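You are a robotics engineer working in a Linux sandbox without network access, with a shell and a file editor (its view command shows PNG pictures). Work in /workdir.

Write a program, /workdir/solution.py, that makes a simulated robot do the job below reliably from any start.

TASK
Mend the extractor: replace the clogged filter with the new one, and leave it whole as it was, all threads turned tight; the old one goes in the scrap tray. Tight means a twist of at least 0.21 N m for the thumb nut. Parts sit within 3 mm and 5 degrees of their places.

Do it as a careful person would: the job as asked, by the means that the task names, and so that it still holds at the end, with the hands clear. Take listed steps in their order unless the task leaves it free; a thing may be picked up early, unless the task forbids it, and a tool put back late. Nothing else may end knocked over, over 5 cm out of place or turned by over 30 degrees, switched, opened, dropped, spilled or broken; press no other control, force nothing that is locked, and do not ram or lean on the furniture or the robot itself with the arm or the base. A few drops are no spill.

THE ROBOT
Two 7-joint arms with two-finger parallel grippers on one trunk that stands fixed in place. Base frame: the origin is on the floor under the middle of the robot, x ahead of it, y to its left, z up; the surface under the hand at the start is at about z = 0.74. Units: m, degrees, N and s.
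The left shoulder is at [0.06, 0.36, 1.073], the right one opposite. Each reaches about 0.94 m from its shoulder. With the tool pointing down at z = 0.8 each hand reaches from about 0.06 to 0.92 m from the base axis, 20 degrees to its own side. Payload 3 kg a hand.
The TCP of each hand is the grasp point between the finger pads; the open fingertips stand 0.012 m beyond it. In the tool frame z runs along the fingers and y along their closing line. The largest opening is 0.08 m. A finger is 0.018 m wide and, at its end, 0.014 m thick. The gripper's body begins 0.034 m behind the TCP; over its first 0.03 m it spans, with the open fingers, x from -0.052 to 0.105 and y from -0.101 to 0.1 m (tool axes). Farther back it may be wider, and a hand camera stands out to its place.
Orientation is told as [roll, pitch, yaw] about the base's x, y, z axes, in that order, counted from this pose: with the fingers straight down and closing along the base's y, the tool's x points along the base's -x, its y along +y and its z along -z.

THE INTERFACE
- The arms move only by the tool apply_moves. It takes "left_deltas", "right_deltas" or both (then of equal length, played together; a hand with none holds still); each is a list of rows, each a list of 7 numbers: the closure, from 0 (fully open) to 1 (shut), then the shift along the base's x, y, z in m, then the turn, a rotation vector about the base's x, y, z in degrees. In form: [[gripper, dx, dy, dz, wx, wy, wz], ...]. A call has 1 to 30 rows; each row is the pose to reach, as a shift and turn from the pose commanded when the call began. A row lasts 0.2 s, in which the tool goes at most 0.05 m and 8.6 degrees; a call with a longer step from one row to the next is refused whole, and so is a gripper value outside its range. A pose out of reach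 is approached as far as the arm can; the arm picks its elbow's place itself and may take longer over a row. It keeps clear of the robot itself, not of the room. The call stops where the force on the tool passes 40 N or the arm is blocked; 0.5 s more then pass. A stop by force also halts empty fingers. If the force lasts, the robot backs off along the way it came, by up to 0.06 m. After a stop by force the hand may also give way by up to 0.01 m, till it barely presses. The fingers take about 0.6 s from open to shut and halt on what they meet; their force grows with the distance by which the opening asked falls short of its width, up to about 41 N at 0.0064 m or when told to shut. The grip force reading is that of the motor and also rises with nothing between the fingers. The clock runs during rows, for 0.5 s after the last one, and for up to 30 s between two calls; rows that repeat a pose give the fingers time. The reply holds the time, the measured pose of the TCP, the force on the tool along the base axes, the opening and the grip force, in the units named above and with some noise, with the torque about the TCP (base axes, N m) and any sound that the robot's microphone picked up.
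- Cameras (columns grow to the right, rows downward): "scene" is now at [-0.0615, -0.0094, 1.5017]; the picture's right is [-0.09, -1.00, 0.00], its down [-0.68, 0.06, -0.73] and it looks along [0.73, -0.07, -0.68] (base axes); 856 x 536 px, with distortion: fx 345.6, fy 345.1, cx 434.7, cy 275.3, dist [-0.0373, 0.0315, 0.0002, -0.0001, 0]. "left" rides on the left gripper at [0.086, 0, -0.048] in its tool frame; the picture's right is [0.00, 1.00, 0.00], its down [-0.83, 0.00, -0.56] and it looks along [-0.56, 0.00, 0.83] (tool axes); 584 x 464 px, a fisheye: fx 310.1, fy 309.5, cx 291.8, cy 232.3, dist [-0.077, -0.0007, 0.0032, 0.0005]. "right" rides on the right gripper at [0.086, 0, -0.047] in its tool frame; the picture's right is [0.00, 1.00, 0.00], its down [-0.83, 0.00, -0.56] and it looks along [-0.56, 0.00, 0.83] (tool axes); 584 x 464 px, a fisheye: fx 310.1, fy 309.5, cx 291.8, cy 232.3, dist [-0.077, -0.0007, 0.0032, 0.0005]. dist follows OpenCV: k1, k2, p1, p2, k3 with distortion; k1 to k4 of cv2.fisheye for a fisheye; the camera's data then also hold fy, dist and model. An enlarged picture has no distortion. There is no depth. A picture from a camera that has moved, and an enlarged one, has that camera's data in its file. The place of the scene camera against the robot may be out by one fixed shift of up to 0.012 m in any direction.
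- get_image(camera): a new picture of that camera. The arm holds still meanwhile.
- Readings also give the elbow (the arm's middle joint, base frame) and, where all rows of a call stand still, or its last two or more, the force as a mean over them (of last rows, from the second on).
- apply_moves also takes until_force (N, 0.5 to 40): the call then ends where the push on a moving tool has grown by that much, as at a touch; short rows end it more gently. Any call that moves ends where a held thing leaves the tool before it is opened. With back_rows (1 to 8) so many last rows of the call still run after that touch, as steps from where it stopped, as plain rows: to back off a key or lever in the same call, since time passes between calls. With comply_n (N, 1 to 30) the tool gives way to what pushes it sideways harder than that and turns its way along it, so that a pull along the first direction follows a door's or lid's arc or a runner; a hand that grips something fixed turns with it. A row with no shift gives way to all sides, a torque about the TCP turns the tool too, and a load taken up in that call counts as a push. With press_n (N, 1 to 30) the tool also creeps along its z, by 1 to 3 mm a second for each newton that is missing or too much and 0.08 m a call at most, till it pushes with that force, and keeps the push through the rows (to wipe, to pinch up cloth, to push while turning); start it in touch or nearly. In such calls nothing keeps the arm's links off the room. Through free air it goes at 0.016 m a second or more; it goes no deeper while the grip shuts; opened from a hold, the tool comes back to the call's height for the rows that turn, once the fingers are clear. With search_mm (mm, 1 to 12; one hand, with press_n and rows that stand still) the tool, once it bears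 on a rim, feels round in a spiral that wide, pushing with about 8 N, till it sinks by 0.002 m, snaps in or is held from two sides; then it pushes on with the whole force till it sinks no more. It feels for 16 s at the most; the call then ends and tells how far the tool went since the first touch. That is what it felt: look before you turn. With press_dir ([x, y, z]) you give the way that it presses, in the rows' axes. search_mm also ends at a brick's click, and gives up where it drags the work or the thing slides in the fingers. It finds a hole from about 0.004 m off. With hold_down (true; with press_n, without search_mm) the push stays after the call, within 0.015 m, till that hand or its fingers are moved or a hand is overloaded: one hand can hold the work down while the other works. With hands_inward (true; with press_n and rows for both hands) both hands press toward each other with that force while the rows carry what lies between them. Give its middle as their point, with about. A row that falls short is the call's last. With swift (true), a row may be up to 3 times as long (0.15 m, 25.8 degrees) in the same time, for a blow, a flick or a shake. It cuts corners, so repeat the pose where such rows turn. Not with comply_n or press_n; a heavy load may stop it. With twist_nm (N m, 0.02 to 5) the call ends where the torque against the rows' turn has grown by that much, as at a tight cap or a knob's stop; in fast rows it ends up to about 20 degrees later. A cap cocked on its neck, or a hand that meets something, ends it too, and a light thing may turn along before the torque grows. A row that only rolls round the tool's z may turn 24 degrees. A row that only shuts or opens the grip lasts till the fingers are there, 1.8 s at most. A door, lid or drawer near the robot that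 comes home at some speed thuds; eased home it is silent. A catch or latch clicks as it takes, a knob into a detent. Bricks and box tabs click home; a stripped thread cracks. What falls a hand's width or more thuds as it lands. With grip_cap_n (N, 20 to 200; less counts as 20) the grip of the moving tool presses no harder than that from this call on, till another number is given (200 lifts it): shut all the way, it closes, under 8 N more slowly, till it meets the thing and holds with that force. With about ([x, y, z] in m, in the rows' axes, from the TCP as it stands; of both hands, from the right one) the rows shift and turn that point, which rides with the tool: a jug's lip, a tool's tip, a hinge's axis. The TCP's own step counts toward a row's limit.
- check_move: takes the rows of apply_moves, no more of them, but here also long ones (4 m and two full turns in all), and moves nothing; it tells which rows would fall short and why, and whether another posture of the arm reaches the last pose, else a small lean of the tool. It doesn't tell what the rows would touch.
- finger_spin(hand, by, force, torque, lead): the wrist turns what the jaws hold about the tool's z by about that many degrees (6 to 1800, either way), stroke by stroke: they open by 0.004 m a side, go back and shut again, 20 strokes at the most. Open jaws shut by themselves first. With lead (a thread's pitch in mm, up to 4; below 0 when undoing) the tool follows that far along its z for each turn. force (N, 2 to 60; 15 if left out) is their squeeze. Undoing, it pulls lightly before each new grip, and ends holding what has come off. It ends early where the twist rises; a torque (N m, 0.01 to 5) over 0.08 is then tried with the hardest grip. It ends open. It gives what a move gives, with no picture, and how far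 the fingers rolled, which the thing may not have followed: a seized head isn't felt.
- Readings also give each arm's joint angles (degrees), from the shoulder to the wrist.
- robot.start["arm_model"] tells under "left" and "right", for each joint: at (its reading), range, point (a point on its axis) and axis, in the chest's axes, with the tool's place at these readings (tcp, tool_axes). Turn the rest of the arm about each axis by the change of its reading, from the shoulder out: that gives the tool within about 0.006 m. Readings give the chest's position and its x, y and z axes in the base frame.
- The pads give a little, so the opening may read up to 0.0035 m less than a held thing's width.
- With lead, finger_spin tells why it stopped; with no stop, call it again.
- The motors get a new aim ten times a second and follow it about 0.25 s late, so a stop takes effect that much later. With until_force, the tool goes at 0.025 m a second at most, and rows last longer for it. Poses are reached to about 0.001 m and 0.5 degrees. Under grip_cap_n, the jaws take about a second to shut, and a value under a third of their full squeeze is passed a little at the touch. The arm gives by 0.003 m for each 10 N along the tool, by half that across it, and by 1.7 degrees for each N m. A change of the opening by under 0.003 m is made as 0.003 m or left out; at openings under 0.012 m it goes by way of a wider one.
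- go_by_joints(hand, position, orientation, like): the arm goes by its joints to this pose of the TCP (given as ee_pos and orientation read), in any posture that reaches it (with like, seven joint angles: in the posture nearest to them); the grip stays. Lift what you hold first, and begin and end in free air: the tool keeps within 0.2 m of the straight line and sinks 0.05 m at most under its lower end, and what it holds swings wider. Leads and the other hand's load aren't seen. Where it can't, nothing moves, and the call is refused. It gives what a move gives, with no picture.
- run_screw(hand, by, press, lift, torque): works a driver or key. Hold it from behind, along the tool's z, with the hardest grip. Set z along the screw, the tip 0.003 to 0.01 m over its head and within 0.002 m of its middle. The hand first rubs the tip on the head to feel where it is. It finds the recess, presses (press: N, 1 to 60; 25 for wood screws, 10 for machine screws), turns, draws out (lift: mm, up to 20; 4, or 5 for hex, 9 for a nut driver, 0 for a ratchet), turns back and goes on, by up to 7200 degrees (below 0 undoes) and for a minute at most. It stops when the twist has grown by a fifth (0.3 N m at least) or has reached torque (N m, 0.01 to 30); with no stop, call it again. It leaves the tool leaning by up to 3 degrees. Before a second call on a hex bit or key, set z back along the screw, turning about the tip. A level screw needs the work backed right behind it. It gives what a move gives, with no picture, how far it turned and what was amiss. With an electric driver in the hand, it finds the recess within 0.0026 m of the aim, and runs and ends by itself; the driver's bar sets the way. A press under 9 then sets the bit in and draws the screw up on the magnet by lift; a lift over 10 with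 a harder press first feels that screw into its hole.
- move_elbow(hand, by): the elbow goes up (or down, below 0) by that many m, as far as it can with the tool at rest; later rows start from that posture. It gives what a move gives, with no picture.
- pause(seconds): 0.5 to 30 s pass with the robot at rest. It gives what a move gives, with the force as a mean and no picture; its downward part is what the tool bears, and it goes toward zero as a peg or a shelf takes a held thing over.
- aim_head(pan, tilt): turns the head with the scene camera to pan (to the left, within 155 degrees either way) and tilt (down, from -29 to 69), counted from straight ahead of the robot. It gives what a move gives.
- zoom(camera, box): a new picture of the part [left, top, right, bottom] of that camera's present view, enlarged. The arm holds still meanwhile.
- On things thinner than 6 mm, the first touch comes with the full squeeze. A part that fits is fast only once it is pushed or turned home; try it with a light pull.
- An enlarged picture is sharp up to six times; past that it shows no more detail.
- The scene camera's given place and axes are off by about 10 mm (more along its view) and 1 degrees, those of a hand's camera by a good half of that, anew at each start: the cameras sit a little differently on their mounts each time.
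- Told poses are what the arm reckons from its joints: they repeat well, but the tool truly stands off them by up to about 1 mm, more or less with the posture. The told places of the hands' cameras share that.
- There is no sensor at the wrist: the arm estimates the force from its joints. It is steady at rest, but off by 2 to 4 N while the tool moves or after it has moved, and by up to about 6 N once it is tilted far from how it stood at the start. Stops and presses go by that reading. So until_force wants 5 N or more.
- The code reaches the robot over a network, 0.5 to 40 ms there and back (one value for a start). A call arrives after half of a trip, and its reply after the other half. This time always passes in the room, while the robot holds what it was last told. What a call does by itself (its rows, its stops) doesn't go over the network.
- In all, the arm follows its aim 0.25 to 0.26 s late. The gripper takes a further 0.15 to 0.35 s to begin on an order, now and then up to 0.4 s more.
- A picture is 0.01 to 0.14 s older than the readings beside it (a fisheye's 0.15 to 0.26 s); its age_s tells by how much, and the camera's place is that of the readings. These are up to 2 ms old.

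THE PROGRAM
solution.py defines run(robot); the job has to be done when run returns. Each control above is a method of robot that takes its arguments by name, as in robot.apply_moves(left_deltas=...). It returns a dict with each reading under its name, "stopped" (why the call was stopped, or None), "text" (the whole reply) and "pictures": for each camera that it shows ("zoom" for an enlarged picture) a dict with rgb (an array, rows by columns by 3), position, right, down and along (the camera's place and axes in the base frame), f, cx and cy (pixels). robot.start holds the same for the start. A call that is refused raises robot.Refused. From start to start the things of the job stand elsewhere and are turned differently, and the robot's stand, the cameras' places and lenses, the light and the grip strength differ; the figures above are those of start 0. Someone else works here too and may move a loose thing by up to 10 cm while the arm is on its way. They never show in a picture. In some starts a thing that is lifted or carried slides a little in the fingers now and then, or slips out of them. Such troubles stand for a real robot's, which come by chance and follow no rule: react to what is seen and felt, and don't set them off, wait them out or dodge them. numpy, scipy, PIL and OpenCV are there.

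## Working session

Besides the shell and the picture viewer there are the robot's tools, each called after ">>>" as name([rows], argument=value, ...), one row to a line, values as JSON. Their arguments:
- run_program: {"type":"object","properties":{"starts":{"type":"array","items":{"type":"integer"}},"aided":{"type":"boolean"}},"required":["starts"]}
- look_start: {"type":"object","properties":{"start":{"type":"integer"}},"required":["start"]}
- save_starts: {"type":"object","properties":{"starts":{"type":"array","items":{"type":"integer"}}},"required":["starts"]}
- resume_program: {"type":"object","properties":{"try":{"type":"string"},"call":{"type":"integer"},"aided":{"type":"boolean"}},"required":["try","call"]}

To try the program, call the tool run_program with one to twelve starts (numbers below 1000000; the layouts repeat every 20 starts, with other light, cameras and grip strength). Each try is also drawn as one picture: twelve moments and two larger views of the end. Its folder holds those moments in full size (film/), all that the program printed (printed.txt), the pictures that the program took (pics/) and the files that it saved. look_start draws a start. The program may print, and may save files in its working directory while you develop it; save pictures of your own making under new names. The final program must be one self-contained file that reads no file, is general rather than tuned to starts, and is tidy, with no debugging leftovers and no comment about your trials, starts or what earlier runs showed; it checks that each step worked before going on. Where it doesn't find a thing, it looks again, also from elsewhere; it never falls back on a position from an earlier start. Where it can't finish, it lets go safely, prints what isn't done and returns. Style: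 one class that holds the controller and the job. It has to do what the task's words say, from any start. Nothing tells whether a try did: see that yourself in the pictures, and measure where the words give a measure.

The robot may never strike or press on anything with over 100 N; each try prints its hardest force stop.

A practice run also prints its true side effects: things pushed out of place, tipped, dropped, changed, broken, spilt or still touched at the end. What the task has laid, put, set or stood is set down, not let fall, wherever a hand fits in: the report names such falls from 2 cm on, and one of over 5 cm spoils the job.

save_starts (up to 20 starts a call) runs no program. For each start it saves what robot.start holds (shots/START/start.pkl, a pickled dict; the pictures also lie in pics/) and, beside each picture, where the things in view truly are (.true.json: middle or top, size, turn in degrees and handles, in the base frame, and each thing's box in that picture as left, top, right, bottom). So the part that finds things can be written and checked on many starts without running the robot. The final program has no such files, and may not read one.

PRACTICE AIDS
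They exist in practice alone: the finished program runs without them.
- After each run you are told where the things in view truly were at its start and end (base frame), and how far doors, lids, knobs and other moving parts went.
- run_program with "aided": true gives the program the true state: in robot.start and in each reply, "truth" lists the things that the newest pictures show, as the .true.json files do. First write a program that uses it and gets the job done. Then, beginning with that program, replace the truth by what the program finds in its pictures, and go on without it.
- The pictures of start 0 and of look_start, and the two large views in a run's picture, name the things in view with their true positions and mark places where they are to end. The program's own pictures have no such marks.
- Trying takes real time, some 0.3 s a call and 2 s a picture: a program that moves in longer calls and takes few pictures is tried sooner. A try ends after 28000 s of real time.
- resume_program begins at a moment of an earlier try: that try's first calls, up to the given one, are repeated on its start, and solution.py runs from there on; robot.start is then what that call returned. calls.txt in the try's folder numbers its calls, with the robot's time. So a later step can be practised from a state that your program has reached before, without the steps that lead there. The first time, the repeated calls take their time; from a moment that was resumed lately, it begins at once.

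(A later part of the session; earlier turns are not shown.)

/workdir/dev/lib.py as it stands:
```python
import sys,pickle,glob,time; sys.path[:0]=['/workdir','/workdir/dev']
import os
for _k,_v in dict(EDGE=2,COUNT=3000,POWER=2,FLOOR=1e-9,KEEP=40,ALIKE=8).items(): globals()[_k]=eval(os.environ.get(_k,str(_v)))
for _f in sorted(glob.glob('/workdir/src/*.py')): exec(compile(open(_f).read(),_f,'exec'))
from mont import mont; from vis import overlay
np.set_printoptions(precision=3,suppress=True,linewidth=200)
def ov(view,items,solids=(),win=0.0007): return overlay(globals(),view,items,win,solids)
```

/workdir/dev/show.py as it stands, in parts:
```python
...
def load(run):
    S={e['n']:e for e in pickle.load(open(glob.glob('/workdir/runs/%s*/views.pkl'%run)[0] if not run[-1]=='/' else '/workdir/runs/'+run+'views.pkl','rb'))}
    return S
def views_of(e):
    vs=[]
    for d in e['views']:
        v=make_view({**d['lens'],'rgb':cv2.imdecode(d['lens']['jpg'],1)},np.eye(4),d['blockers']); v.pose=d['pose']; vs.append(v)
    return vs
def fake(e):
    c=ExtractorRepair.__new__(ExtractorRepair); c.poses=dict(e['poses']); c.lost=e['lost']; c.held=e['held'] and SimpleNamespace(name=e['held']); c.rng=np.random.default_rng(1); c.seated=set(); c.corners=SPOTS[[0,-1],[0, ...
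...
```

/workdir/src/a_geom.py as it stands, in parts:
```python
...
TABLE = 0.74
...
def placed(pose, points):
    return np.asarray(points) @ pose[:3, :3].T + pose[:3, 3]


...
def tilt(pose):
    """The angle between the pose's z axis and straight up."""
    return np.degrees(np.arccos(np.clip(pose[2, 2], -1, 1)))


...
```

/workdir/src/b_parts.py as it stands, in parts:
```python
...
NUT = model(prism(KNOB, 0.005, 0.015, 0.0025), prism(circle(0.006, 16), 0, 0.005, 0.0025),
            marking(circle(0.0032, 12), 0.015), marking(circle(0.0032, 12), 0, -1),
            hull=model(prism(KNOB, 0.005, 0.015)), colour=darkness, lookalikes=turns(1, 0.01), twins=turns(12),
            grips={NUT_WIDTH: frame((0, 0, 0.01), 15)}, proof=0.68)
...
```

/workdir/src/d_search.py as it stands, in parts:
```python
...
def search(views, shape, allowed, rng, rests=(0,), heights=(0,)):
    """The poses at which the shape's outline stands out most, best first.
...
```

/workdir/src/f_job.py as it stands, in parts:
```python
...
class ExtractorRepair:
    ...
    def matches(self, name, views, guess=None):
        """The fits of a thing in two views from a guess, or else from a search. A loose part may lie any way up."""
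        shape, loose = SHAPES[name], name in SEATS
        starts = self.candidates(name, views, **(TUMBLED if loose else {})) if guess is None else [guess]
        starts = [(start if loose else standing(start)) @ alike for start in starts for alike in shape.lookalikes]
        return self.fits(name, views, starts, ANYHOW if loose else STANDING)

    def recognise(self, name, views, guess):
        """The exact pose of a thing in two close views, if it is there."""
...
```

```bash
cd /workdir; sed -n 330,900p src/f_job.py
```

```text
        last = self.poses[name]
        if name not in self.lost:
            yield last, (-45, 45)
        for part in [part for part in ("cover", "new filter", "old filter") if part in riders][:1]:
            with suppress(RuntimeError):
                self.locate(part)
            shift, turn = offset(last @ riders[part], self.poses[part])
            yield moved(last, shift, turn * (part == "cover")), (-45, 45)
        point = np.r_[last[:2, 3], TABLE + 0.03]
        for yaws in ((-45, 45), (-130, -50), (20, 100)):
            self.use_hand_for(point)
            fits = self.matches(name, self.look_around(point, 0.2, yaws, TRAVEL + 0.08))
            for pose in spread_out(SHAPES[name], [fit.pose for fit in fits], 2):
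                yield pose, yaws
        for view in self.overviews():
            rests = (0, 90, 180) if name in SEATS else (0,)
            for pose in spread_out(SHAPES[name], self.candidates(name, [view], rests=rests), 2):
                yield pose, (-45, 45)

    def locate(self, name):
        """Measure a thing from two sides with the hand's camera, till it lies where the camera is aimed."""
        shape, last, riders = SHAPES[name], self.poses[name], self.riders(name)
        recognise = self.recognise_covered if "cover" in riders and self.is_seated("cover") else self.recognise

        def assume(pose):
            pose = min((pose @ twin for twin in shape.twins), key=lambda twin: norm(offset(last, twin)[1]))
            self.poses.update({name: pose, **{part: pose @ local for part, local in riders.items()}})
        for guess, yaws in self.guesses(name, riders):
            for _ in range(3):
                middle = placed(guess, shape.middle)
                if stretch(self.hand, middle) > SIGHT:
                    self.use_hand_for(middle)
                guess = recognise(name, self.look_around(middle, 0.7 * shape.radius + 0.03, yaws), guess)
                if guess is None:
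                    break
                assume(guess)
                if norm(placed(guess, shape.middle) - middle) < 0.012:
                    self.lost.discard(name)
                    return
            assume(last)
        self.lost.add(name)
        raise RuntimeError(f"the {name} is not to be found")

    def confirm(self, name, tolerance):
        """Make sure by one more look that nobody has moved a thing. Returns its pose by that look."""
        shape, pose = SHAPES[name], self.poses[name]
        self.settle()
        view = self.look(placed(pose, shape.middle), 0.7 * shape.radius + 0.03)
        if self.held:
            view.blockers += solids_at(SHAPES[self.held.name], self.tool @ self.held.pose)
        fit = fit_edges([view], shape, pose, STANDING, self.solids(name), (0.003, 0.002, 0.001))
        if fit.edges <= 20:
            return pose
        if fit.support < 0.3 or norm(offset(pose, fit.pose)[0]) > tolerance:
            raise RuntimeError(f"the {name} has moved")
        return fit.pose

    def survey(self):
        """Find the things of the job and the bare table, and learn how the cameras truly sit."""
        self.use("right")
        for view in self.overviews():
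            self.poses = {}
            cover = self.spot("cover", view, ASSEMBLY["cover"][2, 3])
            if cover is None:
                continue
            self.assemble(cover)
            others = {name: self.spot(name, view) for name in ("scrap tray", "new filter")}
            if all(pose is not None for pose in others.values()):
                break
        else:
            raise RuntimeError("the extractor, the new filter and the scrap tray are not all in sight")
        for hand in sorted(SIDES, key=lambda hand: -stretch(hand, self.poses["first nut"][:3, 3])):
            self.use(hand)
            self.calibrate()
        eye, true = view.pose[:3, 3], self.poses["cover"][:3, 3]
        turn = np.degrees(np.cross(unit(cover[:3, 3] - eye), unit(true - eye)))
        view.pose = moved(view.pose, turn=turn)
        self.mounts["scene"] = inv(view.told) @ view.pose
        for name, rough in others.items():
            pose = self.spot(name, view)
            self.poses[name] = rough if pose is None else pose
        self.room = bare_table(view, SPOTS, CELL)
        self.corners = np.percentile(SPOTS[self.room > 0, :2], [0, 100], axis=0)
        far_ends = np.max(SPOTS[..., 0] * (self.room > 0), axis=0)
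        self.corners[1, 0] = max(np.percentile(far_ends[far_ends > 0], 30), *(pose[0, 3] + 0.1 for pose in self.poses.values()))

    def assemble(self, cover):
        self.poses.update({name: cover @ inv(ASSEMBLY["cover"]) @ pose for name, pose in ASSEMBLY.items()})

    def calibrate(self):
        """Fit the mount of the hand's camera, so that the cover shows at one place from all sides."""
        height = ASSEMBLY["cover"][2, 3]
        view = self.look_from(self.poses["cover"][:3, 3], 0.11, 20, TRAVEL + 0.06)
        self.poses = {}
        cover = self.spot("cover", view, height)
        if cover is None:
            raise RuntimeError("the hand does not see the cover")
        views = []
        for yaw, lift in ((20, 0.06), (65, 0), (-5, 0), (-45, 0.06), (-85, 0)):
            views.append(self.look_from(cover[:3, 3], 0.09, yaw, TRAVEL + lift))
            for windows in (ROUGH, (0.003, 0.002, 0.0015, 0.001, 0.001)):
                self.assemble(cover)
                fit = fit_edges(views, COVER, at_height(cover, TABLE + height), (0.02, 0.02, 0.0002, 0.001, 0.001, 5),
                                self.solids("cover"), windows, self.mounts[self.hand])
                cover, self.mounts[self.hand] = fit.pose, fit.mount
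        if fit.support < 0.6:
            self.mounts[self.hand] = np.eye(4)
            raise RuntimeError("the views of the cover do not agree")
        self.assemble(cover)

    # ---- planning a grasp and where it leads

    def effort(self, grasp, tool):
        """How awkward a pose is for the hand, opened for a grasp; infinite where it doesn't fit or reach."""
        joint, hand = wrist(self.hand, tool), hand_model(grasp.width + SLACK)
        reach = norm(joint - SHOULDERS[self.hand])
        roll = abs(yaw_of(self.hand, tool) - easy_yaw(self.hand, joint))
        if reach > 0.715 or roll > 150:
            return np.inf
        obstacles, gaps = self.obstacles(grasp.name), []
        for height in (0, 0.01, 0.03, 0.06):
            gaps.append(clearance(hand, raised(tool, height), obstacles))
            if gaps[-1] < 0.001:
                return np.inf
        if distance_to(self.solids(grasp.name), joint) < 0.07:
            return np.inf
        points = placed(tool, hand.points)
        cells = np.clip((points[:, :2] - SPOTS[0, 0, :2]) // CELL, 0, np.array(self.room.shape) - 1).astype(int)
        over_clutter = np.mean((self.room[tuple(cells.T)] == 0) & (points[:, 2] < TABLE + 0.12))
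        return (tilt(tool @ DOWN) / 40 + (roll / 150) ** 2 + max(reach - 0.69, 0) / 0.03
                + max(0.01 - min(gaps[1:]), 0) / 0.005 + 2 * over_clutter)

    def grasps(self, name):
        """The easiest ways to take a part. quarters tells by how many quarter turns each leaves it lying."""
        shape, pose = SHAPES[name], self.poses[name]
        floor, grasps = placed(pose, shape.points)[:, 2].min(), []
        for (rank, width), twin, pitch in product(enumerate(shape.grips), shape.twins, range(-165, 181, 15)):
            tool = pose @ twin @ shape.grips[width] @ tool_pose(pitch=pitch) @ frame((0, 0, -0.005))
            if tilt(tool @ DOWN) < 62:
                quarters = 0 if shape is COVER else (pitch + (29 if pitch > 0 else 30)) // 90
                lowest = max(floor + 0.0015 - placed(tool, hand_model(width + SLACK).points)[:, 2].min(), 0)
                cost = 4 * abs(quarters) + abs(pitch - 90 * quarters) / 60 + 2 * rank
                grasps += [SimpleNamespace(name=name, width=width, twin=twin, pitch=pitch, quarters=quarters,
                                           tool=raised(tool, lift), kind=len(grasps), cost=cost + 100 * lift)
                           for lift in np.arange(lowest, 0.0105, 0.003)]
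        found = []
        for grasp in sorted(grasps, key=lambda grasp: grasp.cost):
            if found and grasp.cost > min(other.cost for other in found) + 0.2:
                break
            if all(other.kind != grasp.kind for other in found):
                grasp.cost += self.effort(grasp, grasp.tool)
                grasp.pose = inv(grasp.tool) @ pose
                if (grasp.cost < np.inf and clearance(hand_model(grasp.width + SLACK), grasp.tool, [(shape, pose)]) > 0.001
                        and self.in_reach(grasp.tool)):
                    found.append(grasp)
        return sorted(found, key=lambda grasp: grasp.cost)[:5]

    def seat_of(self, name):
        return self.poses[SEATS[name].holder] @ SEATS[name].pose

    def free_spots(self, name):
        """Bare places of the table for a part: near it, away from the edge, and in reach of the hand to seat it.

        A part that has to be righted needs more room, and a nut keeps off the ways of the larger parts.
        """
        here, seat, middle = self.poses[name][:3, 3], self.seat_of(name)[:3, 3], self.poses["extractor"][:3, 3]
        room = np.minimum(self.room, distance_to(self.solids(name), SPOTS + [0, 0, 0.005]))
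        spare = room - SHAPES[name].radius
        cost = norm((SPOTS - here)[..., :2], axis=2) + 3 * (0.075 - spare).clip(0) + 30 * (0.015 - spare).clip(0)
        cost += 8 * (0.135 - room).clip(0) * (tilt(self.poses[name]) > 45)
        cost += 1.5 * abs(SPOTS[..., 0] - SPOTS[..., 0].clip(*self.corners[:, 0] + [0.2, -0.2]))
        cost += 4 * (abs(SPOTS[..., 1] - middle[1]) - 0.23).clip(0)
        if name in STUDS:
            for end in (next(self.free_spots("cover"))[0], self.poses["scrap tray"][:3, 3], self.poses["new filter"][:3, 3]):
                cost += 2 * (0.12 - off_route(SPOTS, middle, end)).clip(0)
        seating = self.hand if stretch(self.hand, seat) < 0.76 else min(SIDES, key=lambda hand: stretch(hand, seat))
        for hand in (self.hand, seating):
            cost += 5 * (abs(stretch(hand, SPOTS) - 0.54) - 0.14).clip(0)
        for _ in range(3):
            spot = SPOTS.reshape(-1, 3)[cost.argmin()]
            yield spot, cost.min()
            cost[norm(SPOTS - spot, axis=2) < 0.08] = np.inf

    def destinations(self, grasp, spots):
        """Poses of the hand that put the grasped part on its seat, or else as upright as it gets on these spots."""
        shape = SHAPES[grasp.name]
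        if not spots and abs(grasp.pitch) <= (0 if shape is NUT else 30):
            for twin in [grasp.twin] if shape is COVER else shape.twins:
                yield self.seat_of(grasp.name) @ twin @ inv(grasp.pose @ grasp.twin), 0
        for (spot, cost), yaw in product(spots, range(0, 360, 30)):
            tool = tool_pose(spot, yaw, np.clip(grasp.pitch - 90 * grasp.quarters, -30, 52))
            lowest = min(placed(tool @ grasp.pose, shape.points)[:, 2].min(),
                         placed(tool, hand_model(grasp.width + SLACK).points)[:, 2].min() - 0.002)
            yield raised(tool, TABLE - lowest), 5 * cost

    def in_reach(self, *tools):
        goals = [pose for tool in tools for pose in (aloft(tool), tool, aloft(tool))]
        poses = [pose for leg in zip((self.aim, *goals), goals) for pose in glide(self.hand, *leg, 1.0, 60)]
        rows = as_rows(self.aim, poses, [self.opening] * len(poses))
        return "fall short" not in self.call(self.robot.check_move, **{f"{self.hand}_deltas": rows})["text"]

    def choose(self, grasps, to_seat):
        """The easiest grasp with its destination, and whether that is the part's seat."""
        for direct in (True, False) if to_seat else (False,):
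            spots = [] if direct or not grasps else list(self.free_spots(grasps[0].name))
            plans = [(grasp.cost + cost + abs(yaw_of(self.hand, tool) - yaw_of(self.hand, grasp.tool)) / 120, grasp, tool)
                     for grasp in grasps for tool, cost in self.destinations(grasp, spots)]
            plans.sort(key=lambda plan: plan[0])
            for first in range(0, len(plans), 40):
                rated = [(cost + self.effort(grasp, tool), grasp, tool) for cost, grasp, tool in plans[first:first + 40]]
                for cost, grasp, tool in sorted(rated, key=lambda plan: plan[0])[:8]:
                    if cost < np.inf and self.in_reach(*([] if self.held else [grasp.tool]), tool):
                        return grasp, tool @ grasp.pose, direct
        raise RuntimeError("the hand cannot get at the part")

    # ---- moving a part

    def is_seated(self, name):
        shape, seat = SHAPES[name], SEATS[name]
        local = inv(self.seat_of(name)) @ self.poses[name]
        off = placed(local, shape.middle) - shape.middle
        askew = min(norm(offset(np.eye(4), local @ twin)[1]) if shape is COVER else tilt(local @ twin) for twin in shape.twins)
        return norm(off[:2]) < seat.tolerance and abs(off[2]) < 0.0025 and askew < 3

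    def is_parked(self, name):
        return tilt(self.poses[name]) < 3 and self.poses[name][2, 3] < TABLE + 0.003

    def bring(self, name, to_seat=False):
        """Move a part to its seat, or else to a free spot of the table, and see that it is there."""
        done = self.seated if to_seat else self.parked
        if name not in done:
            self.seated.discard(name)
            self.parked.discard(name)
            self.retry(self.shift, name, to_seat, tries=6)
            done.add(name)

    def shift(self, name, to_seat):
        """A part that lies on its side or back, or too far for one arm, goes by way of the table."""
        holder = SEATS[name].holder
        for _ in range(5):
            self.use_hand_for(self.poses[name][:3, 3], self.seat_of(name)[:3, 3] if to_seat else None)
            if name in self.riders("extractor"):
                self.locate("extractor")
            self.locate(name)
            if to_seat and stretch(self.hand, self.poses[holder][:3, 3]) < SIGHT:
                self.locate(holder)
            try:
                grasp, goal, direct = self.choose(self.grasps(name), to_seat)
            except RuntimeError:
                self.use(next(hand for hand in SIDES if hand != self.hand))
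                self.locate(name)
                grasp, goal, direct = self.choose(self.grasps(name), to_seat=False)
            self.pick(grasp)
            self.put(goal, direct)
            if direct == to_seat:
                self.locate(name)
                if self.is_seated(name) if to_seat else self.is_parked(name):
                    return
        raise RuntimeError(f"the {name} does not stay as it is put")

    def grip(self, name, tool, width):
        """Come down on a part from above and shut the fingers on it."""
        self.travel(raised(tool, 0.045), width + SLACK)
        self.confirm(name, 0.0025)
        self.move(raised(tool, 0.002), step=0.01, until_force=12)
        self.move_exactly(tool)
        self.set_fingers(0)
        if abs(self.reading("gripper_width") - width) > 0.004:
            raise RuntimeError(f"the fingers missed the {name}")

    def pick(self, grasp):
        self.grip(grasp.name, grasp.tool, grasp.width)
        self.held = grasp
        grasp.seen = self.look_at_held(grasp.pose, 0.5)

    def look_at_held(self, start, support):
        """A fit of the held part in the tool frame. If it has less support than this near the start, search."""
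        shape = SHAPES[self.held.name]
        view = self.look(placed(self.tool @ start, shape.middle), shape.radius + 0.015)
        view.pose = self.cameras[self.hand] @ self.mounts[self.hand]
        view.blockers = hand_model(self.held.width).seen.solids
        fits = [fit_edges([view], shape, start, IN_FINGERS)]
        if fits[0].support < support:
            slides = product((0, -0.006, 0.006), (0, 0.004, 0.009, 0.014, 0.019), (0, -12, 12, -28, 28))
            fits += [fit_edges([view], shape, frame((x, 0, z), pitch=swing) @ start, IN_FINGERS) for x, z, swing in slides]
        return max(fits, key=lambda fit: fit.evidence + 0.05 * fit.edges * (fit is fits[0]))

    def follow_slide(self):
        """Allow for how far the held part has slid in the fingers since the last look."""
        before = self.held.seen
        fit = self.look_at_held(before.pose, before.support - 0.08)
        shift, turn = offset(before.pose, fit.pose)
        if fit.support < 0.7 * before.support:
            raise RuntimeError(f"the {self.held.name} is not to be seen in the fingers")
        if norm(shift) > 0.0005 or norm(turn) > 1:
            self.held.pose, self.held.seen = fit.pose @ inv(before.pose) @ self.held.pose, fit

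    def carry(self, goal):
        """Take the held part to above its goal: low, but so that it clears everything even if it slides down."""
        shape, obstacles = SHAPES[self.held.name], self.obstacles(None)
        path = [self.aim] + glide(self.hand, self.aim, goal @ inv(self.held.pose), 0.015, 6)
        heights = []
        for tool in path:
            while min(clearance(hand_model(self.held.width), tool, obstacles),
                      clearance(shape, raised(tool, -0.02) @ self.held.pose, obstacles)) < 0.012:
                tool = raised(tool, 0.004)
            heights.append(tool[2, 3])
        heights = ndimage.maximum_filter1d(heights, 3)
        heights = np.minimum(np.maximum.accumulate(heights), np.maximum.accumulate(heights[::-1])[::-1])
        self.move(at_height(path[0], heights[0]), step=0.008)
        self.move(*map(at_height, path[1:], heights[1:]), step=0.025)

    def lower(self, tool):
        """Sink in small steps toward a pose till the part bears. Returns how far above the pose that was."""
        spare = clearance(hand_model(self.held.width), tool, [])
        for height in np.arange(self.aim[2, 3] - tool[2, 3] - 0.0012, -min(spare, 0.006), -0.0012):
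            self.move(raised(tool, height))
            if self.tool[2, 3] - self.aim[2, 3] > (0.0017 if self.reading("wrist_force")[2] > 4.5 else 0.003):
                break
        return self.tool[2, 3] - tool[2, 3]

    def put(self, goal, on_seat):
        """Carry the held part to its goal and set it down. Where a seat doesn't take it, feel around."""
        name, width = self.held.name, self.held.width
        seat, asides = SEATS[name], [(0, 0)]
        self.carry(goal)
        if on_seat:
            seen = self.confirm(seat.holder, seat.tolerance / 2 + 0.002) @ seat.pose
            goal = moved(goal, offset(self.seat_of(name), seen)[0] / 2)
            asides += [*circle(seat.play, 6), *circle(2 * seat.play, 8)]
        for aside in asides:
            self.follow_slide()
            tool = moved(goal, (*aside, 0)) @ inv(self.held.pose)
            above = raised(tool, seat.depth * on_seat + 0.003)
            if self.aim[2, 3] > above[2, 3] + 0.005:
                self.move(at_height(above, self.aim[2, 3]), above, step=0.01, until_force=10)
            self.move_exactly(above)
            if self.lower(tool) < min(0.8 * seat.tolerance, 0.012) or not on_seat:
                break
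            self.move(above)
        else:
            raise RuntimeError(f"the {name} does not go into its place")
        self.poses[name], self.held = self.tool @ self.held.pose, None
        self.move(at_height(self.aim, self.tool[2, 3]))
        self.set_fingers(width + SLACK)
        self.move(raised(self.aim, 0.04), step=0.02)

    # ---- turning the nuts

    def on_thread(self, nut, tool, turn=0.0):
        """The hand's pose after a turn of the nut, at the height to which the thread then takes it."""
        sunk = LEAD * np.clip(self.threaded[nut] - turn, 0, THREAD)
        return at_height(moved(tool, turn=(0, 0, turn)), TABLE + SEATS[nut].pose[2, 3] + NUT.size[2] - sunk)

    def take_nut(self, nut, way):
        """Grip a nut on its stud, wound up for strokes of a quarter turn that pass the cover's handle."""
        self.use_hand_for(self.poses[nut][:3, 3])
        self.locate("extractor")
        self.locate(nut)
        place = self.poses[nut][:3, 3]
        if norm((place - self.seat_of(nut)[:3, 3])[:2]) > 0.005 or tilt(self.poses[nut]) > 10:
            self.threaded[nut] = None
            self.seated.discard(nut)
            raise RuntimeError(f"the {nut} is not on its stud")
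        easy = easy_yaw(self.hand, place)
        yaw = easy + wrapped(heading(self.poses["extractor"][:3, 0]) - easy, 180) - 45 * way
        tool = self.on_thread(nut, tool_pose(place, yaw))
        self.grip(nut, tool, NUT_WIDTH)
        return tool

    def centred(self, start):
        """A shift toward where the shut fingers feel the nut, so that they don't drag the extractor about."""
        closing = self.tool[:3, 1] * [1, 1, 0]
        felt = 0.8 * closing * (closing @ offset(self.aim, self.tool)[0])
        return felt + 0.05 * offset(self.aim, start)[0] * [1, 1, 0]

    def turn_nut(self, nut, angle):
        """Turn the gripped nut. The hand bears down meanwhile, or the light extractor would turn along."""
        angles = np.linspace(0, angle, 3 + int(abs(angle) / 31))
        stopped = self.play([raised(self.on_thread(nut, self.aim, turn), -BEARING) for turn in angles])
        self.threaded[nut] -= angle
        if stopped:
            raise RuntimeError(stopped)

    def regrip(self, nut, angle, shift):
        """Ease off, open, turn the wrist back and shut again."""
        back = [moved(self.on_thread(nut, self.aim), turn=(0, 0, turn)) for turn in (0, *np.linspace(0, angle, 5))]
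        stopped = self.play(back + [moved(back[-1], shift)] * 2, [0] + [NUT_WIDTH + 0.8 * SLACK] * 6 + [0])
        if stopped or abs(self.reading("gripper_width") - NUT_WIDTH) > 0.003:
            raise RuntimeError(f"the fingers lost the {nut}")

    def release_nut(self, nut):
        self.move(self.on_thread(nut, self.tool))
        self.poses[nut] = self.aim @ inv(raised(NUT.grips[NUT_WIDTH], 0.005) @ DOWN)
        self.set_fingers(NUT_WIDTH + SLACK)
        self.move(raised(self.aim, 0.04), step=0.02)

    def comes_off(self, nut):
        """Whether the gripped nut follows a light pull."""
        self.move(self.on_thread(nut, self.aim))
        start, before = self.aim, self.tool[2, 3]
        self.move(raised(start, 0.003), step=0.002)
        risen = self.tool[2, 3] - before
        self.move(start, step=0.002)
        return risen > 0.0019

    def unscrew(self, nut):
        """Turn a nut till it lies loose on the tip of its stud."""
        self.tight.discard(nut)
        start = self.take_nut(nut, 1)
        for _ in range(40):
            shift = self.centred(start)
            self.turn_nut(nut, 90)
            shift += self.centred(start)
            if self.threaded[nut] < -45 and self.comes_off(nut):
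                self.release_nut(nut)
                self.threaded[nut] = None
                return
            self.regrip(nut, -90, shift)
        raise RuntimeError(f"the {nut} does not come off")

    def twist(self):
        """The twist against tightening, as the mean of what the arm reports and what its give tells."""
        return (self.reading("moment")[2] + offset(self.aim, self.tool)[1][2] / GIVE) / 2

    def screw_on(self, nut):
        """Run a nut down in strokes, then in ever smaller steps till its twist measures tight.

        The twist is read right after each step, for it fades as the pads creep.
        """
        self.threaded[nut] = self.threaded[nut] or 0
        start = self.take_nut(nut, -1)
        shift, idle, twists = self.centred(start), [0.1], [0] * 8
        while np.mean(twists[-2:]) < TIGHT + 0.17 and np.mean(twists[-8:]) < TIGHT + 0.08:
            if self.threaded[nut] > THREAD + 720:
                self.threaded[nut] = 0
                raise RuntimeError(f"the {nut} does not get tight")
            if offset(start, self.aim)[1][2] < -87:
                self.regrip(nut, offset(self.aim, start)[1][2], shift + self.centred(start))
                shift = self.centred(start)
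            step = 6 if max(twists[-2:]) > 0.17 else 15 if self.threaded[nut] > THREAD - 100 else 90
            self.turn_nut(nut, -min(step, max(90 + offset(start, self.aim)[1][2], 6)))
            twists.append(self.twist() - np.median(idle))
            if step == 90 and twists[-1] < 0.17:
                idle.append(self.twist())
        self.release_nut(nut)
        self.locate(nut)
        if abs(self.poses[nut][2, 3] - TABLE - ASSEMBLY[nut][2, 3]) > 0.002 or tilt(self.poses[nut]) > 4:
            raise RuntimeError(f"the {nut} is tight but not down on the cover")
        self.tight.add(nut)
        print(f"The {nut} is tight at {np.mean(twists[-2:]):.2f} N m.")


def run(robot):
    ExtractorRepair(robot).run()
```

```bash
cd /workdir; cat dev/tail.py; echo ------; cat dev/t2.py; echo ------; cat dev/t5.py; echo -----; cat dev/sum.sh; cat dev/ed.py; ls runs | tail -30; df -h . | tail -1
```

```text
# ======================================================================= dev harness
import pickle, time, traceback, os
np.set_printoptions(precision=1, suppress=True, linewidth=220)
def _p(pose): return '[%.1f %.1f %.1f y%.1f t%.1f]' % (*(pose[:3,3]*1000), heading(pose[:3,0]), tilt(pose))
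class Dev(ExtractorRepair):
    def __init__(s, robot):
        s.ncall = 0; s.nview = 0; s.out = open('trace.txt', 'w'); s.last = time.process_time()
        if RESUME:
            s.robot = robot; s.__dict__.update(pickle.load(open(RESUME, 'rb'))); s.readings.update(robot.start)
            s.log('resume off', offset(s.aim, s.tool)[0]*1000); s.aim = s.tool
        else: super().__init__(robot)
        s.faults = list(FAULTS); s.store = []; s.dice = np.random.default_rng(int(abs(sum(robot.start['left_ee_pos'])) * 1e4) + SEED)
    def log(s, *a): print('%4d %6.1f %s' % (s.ncall, s.readings['t'], s.hand[0]), *a, file=s.out, flush=True)
    def call(s, control, **k):
        s.ncall += 1
        if s.readings['t'] > LIMIT: raise SystemExit
        r = super().call(control, **k)
        ex = [l for l in r['text'].split('\n') if not l.startswith(('t:', 'left_', 'right_', 'left joints', 'right joints', 'chest', 'head', 'every row', 'stops so far', 'hardest')) and 'times' not in l and l]
        s.ymax = max(getattr(s, 'ymax', 0), s.readings['left_elbow'][1])
        if ex: s.log('   !', ' | '.join(ex)[:170])
        return r
    def save(s, tag):
        d = {k: v for k, v in s.__dict__.items() if k not in ('robot', 'out', 'faults', 'store')}
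        d['readings'] = {k: v for k, v in s.readings.items() if k not in ('pictures', 'truth')}
        d['lenses'] = {c: {**l, 'rgb': np.zeros(l['rgb'].shape[:2] + (0,))} for c, l in s.lenses.items()}
        pickle.dump(d, open('state%d.pkl' % s.ncall, 'wb')); s.log('==', tag)
    def truth(s, name=None):
        if not AIDED: return ''
        s.ncall += 1
        T = s.robot.get_image(camera='scene').get('truth', [])
        key = {'extractor': 'fume extractor', 'cover': 'filter cover', 'old filter': 'clogged filter'}.get(name, 'thumb nut' if 'nut' in name else name)
        mid = placed(s.poses[name], SHAPES[name].middle)
        T = sorted((t for t in T if t['name'] == key and 'centre' in t), key=lambda t: norm(t['centre'] - mid))
        return 'err %s true yaw %s tilt %s' % ((mid - T[0]['centre']) * 1000, T[0]['yaw'], T[0]['tilt']) if T else 'no truth'
    def keep(s, kind, name, views, **k):
        s.nview += 1
        vs = [dict(lens={**{a: b for a, b in v.lens.items() if a != 'rgb'}, 'jpg': cv2.imencode('.jpg', np.asarray(v.lens['rgb']), [1, 96])[1]}, pose=v.pose, blockers=v.blockers) for v in views]
        s.store.append(dict(n=s.nview, kind=kind, name=name, views=vs, poses=dict(s.poses), lost=set(s.lost), held=s.held and s.held.name, **k))
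        return '#%d' % s.nview
    def zoom(s, *a, **k):
        s.view = v = super().zoom(*a, **k); return v
    def fits(s, *a, **k):
        f = super().fits(*a, **k); s.sup = getattr(s, 'sup', []) + [['%.2f/%d' % (x.support, x.edges) for x in f[:3]]]; return f
    def spot(s, name, view, height=0.):
        s.sup = []; p = super().spot(name, view, height)
        s.log('  spot', name, s.keep('spot', name, [view], pose=p), None if p is None else _p(p), s.sup); return p
    def recognise(s, name, views, guess):
        s.sup = []; t = time.process_time(); p = super().recognise(name, views, guess)
        s.log('  recog', name, s.keep('recog', name, views, pose=p, guess=guess), None if p is None else _p(p), '' if p is None or guess is None else 'd%s' % (offset(guess, p)[0] * 1000), s.sup, '%.1fs' % (time.process_time() - t)); return p
    def matches(s, name, views, guess=None):
        f = super().matches(name, views, guess)
        if guess is None and s.aim[2, 3] > TRAVEL + 0.05: s.log('  wide', name, s.keep('recog', name, views, pose=f[0].pose if f else None, guess=None), [_p(x.pose) + '%.2f' % x.support for x in f[:2]])
        return f
    def locate(s, name):
        if name not in SEATS and s.dice.random() < SHIFTS:
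            a = s.dice.uniform(0, 6.28); d = s.dice.uniform(0.03, 0.1) * np.array([np.cos(a), np.sin(a), 0]); r = s.riders(name)
            s.poses[name] = moved(s.poses[name], d, (0, 0, s.dice.uniform(-20, 20))); s.poses.update({k: s.poses[name] @ v for k, v in r.items()})
            s.log('FAULT shift', name, d * 1000, list(r))
        try: super().locate(name)
        finally:
            if AIDED: s.log('  located', name, s.truth(name))
    def confirm(s, name, tol):
        try: return super().confirm(name, tol)
        finally:
            f = LAST[0]; s.log('  confirm', name, s.keep('confirm', name, [s.view], pose=f.pose), '%.2f/%d' % (f.support, f.edges), offset(s.poses[name], f.pose)[0] * 1000)
    def calibrate(s):
        try: super().calibrate()
        finally: m = offset(np.eye(4), s.mounts[s.hand]); s.log('calib %.2f' % LAST[0].support, m[0] * 1000, m[1], _p(s.poses['cover']), s.truth('cover'))
    def look_at_held(s, start, sup):
        f = super().look_at_held(start, sup); d = offset(start, f.pose)
        s.log('  inhand', s.keep('held', s.held.name, [s.view], pose=f.pose), '%.2f/%d' % (f.support, f.edges), d[0] * 1000, d[1], 'w', s.reading('gripper_width')); return f
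    def grasps(s, name):
        t = time.process_time(); g = super().grasps(name); s.log('  grasps', [(x.pitch, round(float(x.cost), 1)) for x in g], '%.1fs' % (time.process_time() - t)); return g
    def choose(s, grasps, to_seat):
        t = time.process_time(); g, goal, direct = super().choose(grasps, to_seat)
        s.log('  plan pitch', g.pitch, 'q', g.quarters, 'from', _p(g.tool @ DOWN), 'to', _p(goal @ inv(g.pose) @ DOWN), 'direct' if direct else 'table', '%.1fs' % (time.process_time() - t)); return g, goal, direct
    def lower(s, tool):
        h = super().lower(tool); s.log('  lower %.1f' % (h * 1000), 'xy', offset(tool, s.tool)[0][:2] * 1000, 'F', s.reading('wrist_force')); return h
    def bring(s, name, to_seat=False):
        s.view = None
        if name not in (s.seated if to_seat else s.parked): 
            s.save('bring %s %s' % (name, to_seat))
            if DROPS and s.dice.random() < DROPS: s.faults = [(name, s.dice.uniform(0.02, 1), 0)]
        super().bring(name, to_seat)
    def unscrew(s, nut): s.view = None; s.save('unscrew ' + nut); super().unscrew(nut)
    def screw_on(s, nut): s.view = None; s.save('screw ' + nut); super().screw_on(nut)
    def comes_off(s, nut):
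        r = super().comes_off(nut); s.log('  pull', r); return r
    def turn_nut(s, nut, angle, *a, **k):
        r = super().turn_nut(nut, angle, *a, **k); s.log('  turn %.0f' % angle, round(s.threaded[nut] - THREAD), 'lag', offset(s.on_thread(nut, s.aim), s.tool)[0] * 1000, '%.1f' % offset(s.aim, s.tool)[1][2], s.tool[:2, 3] * 1000, 'F', s.reading('wrist_force'), 'Mz', s.reading('moment')[2], 'w', s.reading('gripper_width')); return r
    def swing(s, goal):
        a = s.reading('joint angles'); super().swing(goal); s.log('  swing', a, '->', s.reading('joint angles'), s.reading('elbow'))
    def let_go(s):
        s.log('SETBACK', traceback.format_exc().strip().split('\n')[-1][:150]); super().let_go()
    def carry(s, goal):
        if s.faults and s.faults[0][0] == s.held.name:
            name, share, extra = s.faults.pop(0)
            if share is not None:
                moves = []; s.move = lambda *g, **k: moves.append(g)
                super().carry(goal); del s.move
                path = [raised(p, extra) for p in [*moves[0], *moves[1]]]
                s.move(path[0], step=0.008); n = max(1, int(share * len(path)))
                poses = [p for leg in zip(path[:n], path[1:n + 1]) for p in glide(s.hand, *leg, 0.025, 8)] if share else [path[0]]
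                held, s.held = s.held, None
                s.play(poses, ([0] * len(poses) + [held.width + 0.012] * 2)[-len(poses):]); s.held = held
                s.log('FAULT drop', name, _p(s.tool @ held.pose)); s.check_grip('left the tool')
        super().carry(goal)
LAST = [None]; _fit = fit_edges
def fit_edges(*a, **k):
    LAST[0] = _fit(*a, **k); return LAST[0]
def run(robot):
    global AIDED
    AIDED = 'truth' in robot.start
    d = Dev(robot)
    try: MAIN(d)
    except SystemExit: print('limit')
    finally:
        d.log('end cpu %.0f' % time.process_time(), 'elbow', d.ymax, {k: _p(v) for k, v in d.poses.items()}); pickle.dump(d.store, open('views.pkl', 'wb'))
RESUME = None; FAULTS = []; DROPS = 0; SHIFTS = 0; SEED = 0; LIMIT = 2600
def MAIN(d): d.run()
------
# offline regression of recognise / in-hand on stored views
import sys,re; sys.path.insert(0,'dev')
from show import *
names=sys.argv[1].split(',')
for run in sys.argv[2:]:
    S=load(run+'/'); L=open('runs/%s/trace.txt'%run).read().split('\n'); out=[]
    for n,e in S.items():
        if e['kind']!='recog' or not any(k in e['name'] for k in names) or e['guess'] is None: continue
        i=[i for i,l in enumerate(L) if ' #%d '%n in l][0]; m=re.search(r'err \[(.*?)\]',L[i+1])
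        c=fake(e); vs=views_of(e); p=(c.recognise_covered if e['name']=='extractor' and c.is_seated('cover') else c.recognise)(e['name'],vs,e['guess'])
        if len(out)>=12: break
        if p is None: out.append('#%d None'%n); continue
        sup=fit_edges(vs,SHAPES[e['name']],p,LEVEL,c.solids(e['name']),()).support
        if m and e['pose'] is not None:
            old=np.array(m.group(1).split(),float); new=old+1000*(placed(p,SHAPES[e['name']].middle)-placed(e['pose'],SHAPES[e['name']].middle))
            out.append('#%d %.2f %.1f>%.1f'%(n,sup,norm(old[:2]),norm(new[:2])))
        else: out.append('#%d %.2f'%(n,sup))
        if len(out)>=12: break
    print(run,', '.join(out))
------
import sys; sys.path.insert(0,'dev')
from show import *
import collections
D=pickle.load(open('dev/set.pkl','rb')); R=collections.defaultdict(list); t0=time.process_time(); N=0
for x in D:
    if len(sys.argv)>1 and not any(k in x['name'] for k in sys.argv[1].split(',')): continue
    if not x['wide'] and x['tilt']<3 and x['n']%15: continue
    c=fake(x); vs=views_of(x); name=x['name']; shape=SHAPES[name]; N+=1
    st=sorted(glob.glob('runs/%s/state*.pkl'%x['run']))[0]; c.room=pickle.load(open(st,'rb'))['room']
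    c.corners=np.percentile(SPOTS[c.room>0,:2],[0,100],axis=0); fits=c.matches(name,vs)
    ok=[norm(placed(f.pose,shape.middle)-x['mid'])<0.014 for f in fits]
    R[name.split()[-1] if 'nut' in name else name,'wide' if x['wide'] else 'near'].append(('%d:%.2f'%(ok.index(True),fits[ok.index(True)].support)) if any(ok) else 'X%d'%x['n'])
for k,v in sorted(R.items()): print(k,' '.join(v))
print((time.process_time()-t0)/N)
-----
#!/bin/bash
# short digest of runs: dev/sum.sh 020
cd /workdir
for d in runs/$1_*; do echo "--- $d"; grep -h "SETBACK\|FAULT\|   !\|None \[" $d/trace.txt | cut -c1-${W:-140} | head -${N:-12}
echo "lower: $(grep ' lower ' $d/trace.txt | awk '{printf "%s ", $5}')"
echo "tight at: $(grep -B1 'recog.*nut' $d/trace.txt | grep 'turn -' | awk '{printf "%s ", $6}') swings $(grep -c swing $d/trace.txt) $(tail -1 $d/trace.txt | cut -d'{' -f1)"; done
def sub(path,*pairs):
    path='/workdir/'+path; s=open(path).read()
    for a,b in zip(pairs[::2],pairs[1::2]):
        assert s.count(a)==1,(s.count(a),a)
        s=s.replace(a,b)
    open(path,'w').write(s)
def between(path,a,b,new):
    path='/workdir/'+path; s=open(path).read(); i=s.index(a); j=s.index(b,i+1); open(path,'w').write(s[:i]+new+s[j:])
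020_start211
020_start213
021_start207
021_start208
021_start209
021_start210
022_start302
022_start304
022_start306
022_start307
022_start311
022_start312
022_start314
022_start315
022_start316
022_start317
022_start318
022_start319
023_start400
023_start401
023_start403
023_start405
023_start407
023_start408
023_start409
023_start410
023_start413
023_start415
023_start417
023_start419
/dev/vda        252G  6.4G   75G   8% /
```

```bash
cd /workdir; cat dev/show.py; grep -n -B3 -A8 '#146 ' runs/023_start410/trace.txt | cut -c1-200
```

```text
from lib import *
def load(run):
    S={e['n']:e for e in pickle.load(open(glob.glob('/workdir/runs/%s*/views.pkl'%run)[0] if not run[-1]=='/' else '/workdir/runs/'+run+'views.pkl','rb'))}
    return S
def views_of(e):
    vs=[]
    for d in e['views']:
        v=make_view({**d['lens'],'rgb':cv2.imdecode(d['lens']['jpg'],1)},np.eye(4),d['blockers']); v.pose=d['pose']; vs.append(v)
    return vs
def fake(e):
    c=ExtractorRepair.__new__(ExtractorRepair); c.poses=dict(e['poses']); c.lost=e['lost']; c.held=e['held'] and SimpleNamespace(name=e['held']); c.rng=np.random.default_rng(1); c.seated=set(); c.corners=SPOTS[[0,-1],[0,-1],:2]; return c
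if __name__=='__main__':
    ims=[]
    for a in sys.argv[3:]:
        run,ns=a.split(':'); S=load(run+'/')
        for n in ns.split(','):
            e=S[int(n)]
            for v in views_of(e):
                p=e['pose'] if e['pose'] is not None else e.get('guess')
                im=ov(v,[] if p is None else [(SHAPES[e['name']],p)],[] if e['kind']=='held' else fake(e).solids(e['name']))
                im=cv2.resize(im,(584,584)); cv2.putText(im,'%s #%s %s %s'%(run[-6:],n,e['kind'],e['name']),(5,22),0,0.7,(0,0,255),2); ims.append(im)
    mont(ims,'/workdir/pics/m1.png',int(sys.argv[1]),float(sys.argv[2]))
344-1353 1611.1 l   located extractor err [ 1.4 -0.7 -0.3] true yaw -56.0 tilt 0
345-1360 1619.0 l   recog second nut #144 None  [[], []] 1.4s
346-1366 1627.2 l   wide second nut #145 ['[548.9 -52.6 753.7 y-102.5 t167.6]0.82', '[551.7 -55.1 753.6 y-20.2 t173.7]0.78']
347:1373 1636.9 l   recog second nut #146 [551.0 -51.6 740.0 y104.7 t0.0] d[  2.1   1.  -13.7] [['0.76/197', '0.82/142'], ['0.91/145', '0.78/196', '0.90/142']] 2.1s
348-1374 1636.9 l   located second nut err [1.  1.4 0.5] true yaw -135.0 tilt 180
349-1374 1636.9 l FAULT shift extractor [50.1 23.4  0. ] ['new filter', 'cover', 'first nut']
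350-1381 1647.2 l   recog cover #147 [508.1 85.0 848.8 y-56.9 t0.0] d[-50.5 -22.7   0.8] [[], ['0.88/324', '0.88/324', '0.94/220']] 2.4s
351-1387 1656.3 l   recog cover #148 [508.4 84.8 848.8 y-57.2 t0.0] d[ 0.6 -0.1  0.8] [['0.89/295', '0.93/191']] 0.1s
352-1388 1656.3 l   located extractor err [ 1.1 -0.5 -0.3] true yaw -56.0 tilt 0
353-1388 1656.3 l   grasps [(15, 1.2), (15, 1.3), (0, 1.6), (-15, 2.0), (-15, 2.0)] 0.4s
354-1389 1656.3 l   plan pitch 0 q 0 from [551.0 -51.6 755.0 y-120.3 t0.0] to [538.3 38.5 874.0 y-71.7 t0.0] direct 0.0s
355-1393 1663.9 l   confirm second nut #149 0.63/71 [1.7 0.8 0. ]
```

```bash
cd /workdir; cat > dev/t10.py <<'EOF'
# nut flip discrimination over all aided runs
import sys,re; sys.path.insert(0,'dev')
from show import *
rows=[]
for tr in sorted(glob.glob('runs/0[12]*/trace.txt')):
    run=tr.split('/')[1]
    if run<'015': continue
    L=open(tr).read().split('\n')
    todo=[]
    for i,l in enumerate(L[:-1]):
        m=re.search(r'recog \w+ nut #(\d+) \[',l); t=re.search(r'nut err \[(.*?)\] true yaw \S+ tilt (\d+)',L[i+1])
        if m and t and ' 8' not in l.split('[')[1].split('y')[0][-7:]: todo.append((int(m.group(1)),int(t.group(2))))
    if not todo: continue
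    try: S=load(run+'/')
    except Exception: continue
    k=0
    for n,tl in todo:
        if tl<3:
            k+=1
            if k>int(sys.argv[1]): continue
        e=S[n]; c=fake(e); vs=views_of(e)
        if e['guess'] is None: continue
        fits=c.matches(e['name'],vs,e['guess'])
        p=c.recognise(e['name'],vs,e['guess'])
        ok=p is not None and abs(tilt(p)-tl)<8
        if tl>=3 or not ok or len(sys.argv)>2: print(run,n,'true',tl,'got',None if p is None else round(tilt(p)),'' if ok else 'WRONG',['t%.0f %.2f/%d ev%.0f sunk%.1f'%(tilt(f.pose),f.support,f.edges,f.evidence,1000*(TABLE-placed(f.pose,NUT.points)[:,2].min())) for f in fits])
        rows.append(ok)
print(sum(rows),len(rows))
EOF
time python3 dev/t10.py 2
```

```text
021_start208 25 true 180 got 180  ['t179 0.79/203 ev83 sunk0.3', 't0 0.88/148 ev74 sunk5.1']
021_start208 29 true 90 got 90  ['t86 0.74/180 ev64 sunk0.1']
021_start208 30 true 90 got 90  ['t90 0.91/164 ev87 sunk-0.6', 't90 0.72/191 ev65 sunk-0.6']
021_start208 89 true 180 got 180  ['t174 0.75/200 ev72 sunk1.6', 't5 0.82/142 ev62 sunk5.8']
021_start208 94 true 90 got 90  ['t90 0.90/153 ev80 sunk-0.5', 't90 0.78/158 ev63 sunk-0.6']
021_start209 115 true 90 got 90  ['t90 0.90/163 ev86 sunk0.7', 't89 0.80/163 ev68 sunk0.6']
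021_start209 127 true 90 got 90  ['t90 0.92/161 ev87 sunk0.8', 't90 0.78/162 ev64 sunk0.9']
021_start209 131 true 180 got 180  ['t179 0.84/201 ev92 sunk0.7', 't0 0.89/145 ev74 sunk5.4']
021_start209 133 true 180 got 180  ['t178 0.83/199 ev89 sunk1.0', 't0 0.95/145 ev83 sunk5.5']
021_start209 137 true 90 got 90  ['t90 0.85/167 ev79 sunk1.8', 't88 0.66/193 ev53 sunk0.6']
021_start209 138 true 90 got 90  ['t90 0.88/167 ev83 sunk0.5', 't90 0.68/193 ev57 sunk0.4']
021_start210 16 true 180 got 180  ['t166 0.70/193 ev60 sunk3.1', 't16 0.71/139 ev46 sunk6.7']
023_start401 17 true 0 got None WRONG ['t130 0.81/183 ev79 sunk-11.0']
023_start401 19 true 0 got None WRONG ['t132 0.77/169 ev65 sunk-12.9', 't51 0.63/182 ev45 sunk-11.6']
023_start401 36 true 180 got 180  ['t169 0.72/201 ev67 sunk2.9', 't16 0.68/145 ev43 sunk6.4']
023_start401 40 true 90 got 89  ['t90 0.90/179 ev92 sunk0.1', 't90 0.76/183 ev69 sunk-0.0']
023_start401 41 true 90 got 90  ['t90 0.89/179 ev90 sunk-0.0', 't90 0.76/183 ev70 sunk-0.2']
023_start405 25 true 180 got 180  ['t179 0.83/197 ev88 sunk1.3', 't0 0.90/145 ev76 sunk6.1']
023_start405 29 true 90 got 90  ['t103 0.60/183 ev39 sunk3.8', 't77 0.58/161 ev31 sunk2.1']
023_start405 30 true 90 got 90  ['t90 0.87/181 ev89 sunk-0.6', 't90 0.74/181 ev64 sunk-0.5']
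023_start410 25 true 33 got 33  ['t33 0.95/145 ev84 sunk-0.8', 't146 0.65/200 ev52 sunk-0.7']
023_start410 76 true 180 got 0 WRONG ['t178 0.78/204 ev80 sunk0.6', 't1 0.91/145 ev78 sunk5.4']
023_start410 81 true 180 got 175  ['t177 0.81/196 ev84 sunk0.4', 't1 0.91/145 ev78 sunk4.7']
023_start410 110 true 180 got 173  ['t176 0.80/196 ev82 sunk0.0', 't1 0.92/145 ev79 sunk4.2']
023_start410 126 true 180 got 176  ['t176 0.80/196 ev82 sunk0.2', 't1 0.93/145 ev80 sunk4.2']
023_start410 129 true 180 got 180  ['t178 0.81/196 ev84 sunk0.3', 't1 0.92/145 ev79 sunk4.8']
023_start410 146 true 180 got 175  ['t176 0.77/197 ev76 sunk1.5', 't4 0.83/142 ev64 sunk5.7']
023_start410 152 true 180 got 180  ['t170 0.74/198 ev70 sunk2.4', 't16 0.60/136 ev30 sunk6.9']
023_start410 157 true 90 got 90  ['t90 0.88/180 ev89 sunk-1.0', 't90 0.70/178 ev56 sunk-0.9']
023_start410 162 true 90 got 90  ['t90 0.90/180 ev94 sunk-0.5', 't90 0.73/178 ev62 sunk-0.5']
023_start410 167 true 90 got 90  ['t90 0.84/180 ev83 sunk-0.6', 't90 0.65/180 ev48 sunk-0.5']
023_start415 17 true 180 got 180  ['t158 0.76/191 ev73 sunk2.9', 't22 0.69/136 ev42 sunk4.7']
023_start415 35 true 180 got 180  ['t179 0.83/201 ev90 sunk0.2', 't0 0.93/145 ev81 sunk5.1']
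023_start415 36 true 180 got 180  ['t179 0.82/201 ev88 sunk-0.7', 't0 0.93/145 ev81 sunk4.2']
023_start415 37 true 180 got 180  ['t179 0.83/198 ev89 sunk-0.1', 't0 0.89/145 ev74 sunk4.7']
023_start415 38 true 180 got 180  ['t179 0.84/201 ev92 sunk-0.6', 't0 0.93/145 ev80 sunk4.2']
023_start415 39 true 180 got 180  ['t179 0.82/201 ev88 sunk-0.6', 't0 0.91/145 ev77 sunk4.3']
023_start415 40 true 180 got 180  ['t179 0.83/198 ev89 sunk-0.6', 't0 0.93/145 ev80 sunk4.2']
023_start415 57 true 180 got 0 WRONG ['t0 0.91/148 ev79 sunk5.9', 't179 0.77/204 ev78 sunk1.1']
023_start415 61 true 180 got 180  ['t179 0.78/203 ev81 sunk0.8', 't0 0.91/145 ev78 sunk5.6']
023_start415 64 true 180 got 180  ['t179 0.77/204 ev79 sunk0.7', 't0 0.89/148 ev77 sunk5.5']
023_start415 65 true 180 got 180  ['t179 0.79/203 ev83 sunk0.9', 't1 0.91/148 ev80 sunk5.7']
023_start415 66 true 180 got 180  ['t179 0.79/203 ev83 sunk1.1', 't0 0.89/148 ev77 sunk5.9']
023_start415 67 true 180 got 180  ['t179 0.80/203 ev85 sunk1.4', 't1 0.91/148 ev80 sunk6.1']
023_start415 68 true 180 got 180  ['t178 0.81/203 ev86 sunk1.5', 't1 0.91/148 ev80 sunk6.2']
023_start415 69 true 180 got 180  ['t179 0.78/203 ev81 sunk0.6', 't0 0.90/148 ev78 sunk5.4']
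023_start415 70 true 180 got 180  ['t180 0.79/203 ev83 sunk0.8', 't0 0.89/148 ev77 sunk5.7']
023_start415 71 true 180 got 180  ['t179 0.79/203 ev83 sunk1.2', 't0 0.90/145 ev76 sunk6.0']
023_start415 72 true 180 got 180  ['t179 0.80/203 ev84 sunk0.8', 't0 0.90/148 ev78 sunk5.7']
023_start415 73 true 180 got 180  ['t179 0.79/203 ev83 sunk1.0', 't1 0.92/148 ev81 sunk5.8']
023_start415 74 true 180 got 180  ['t179 0.79/203 ev82 sunk1.2', 't0 0.90/148 ev78 sunk6.0']
023_start415 78 true 180 got 180  ['t155 0.65/192 ev51 sunk4.0', 't28 0.68/139 ev41 sunk5.3']
023_start415 79 true 180 got 180  ['t179 0.81/203 ev86 sunk0.9', 't1 0.92/148 ev81 sunk5.6']
023_start417 16 true 180 got 180  ['t178 0.83/196 ev88 sunk0.3', 't1 0.90/142 ev75 sunk4.9']
023_start417 20 true 90 got 90  ['t90 0.89/165 ev85 sunk-1.1', 't90 0.74/193 ev69 sunk-1.0']
023_start417 21 true 90 got 90  ['t90 0.83/165 ev74 sunk-1.1', 't91 0.74/194 ev68 sunk-0.6']
105 109
real	1m19.003s
user	1m14.266s
sys	0m1.591s
```

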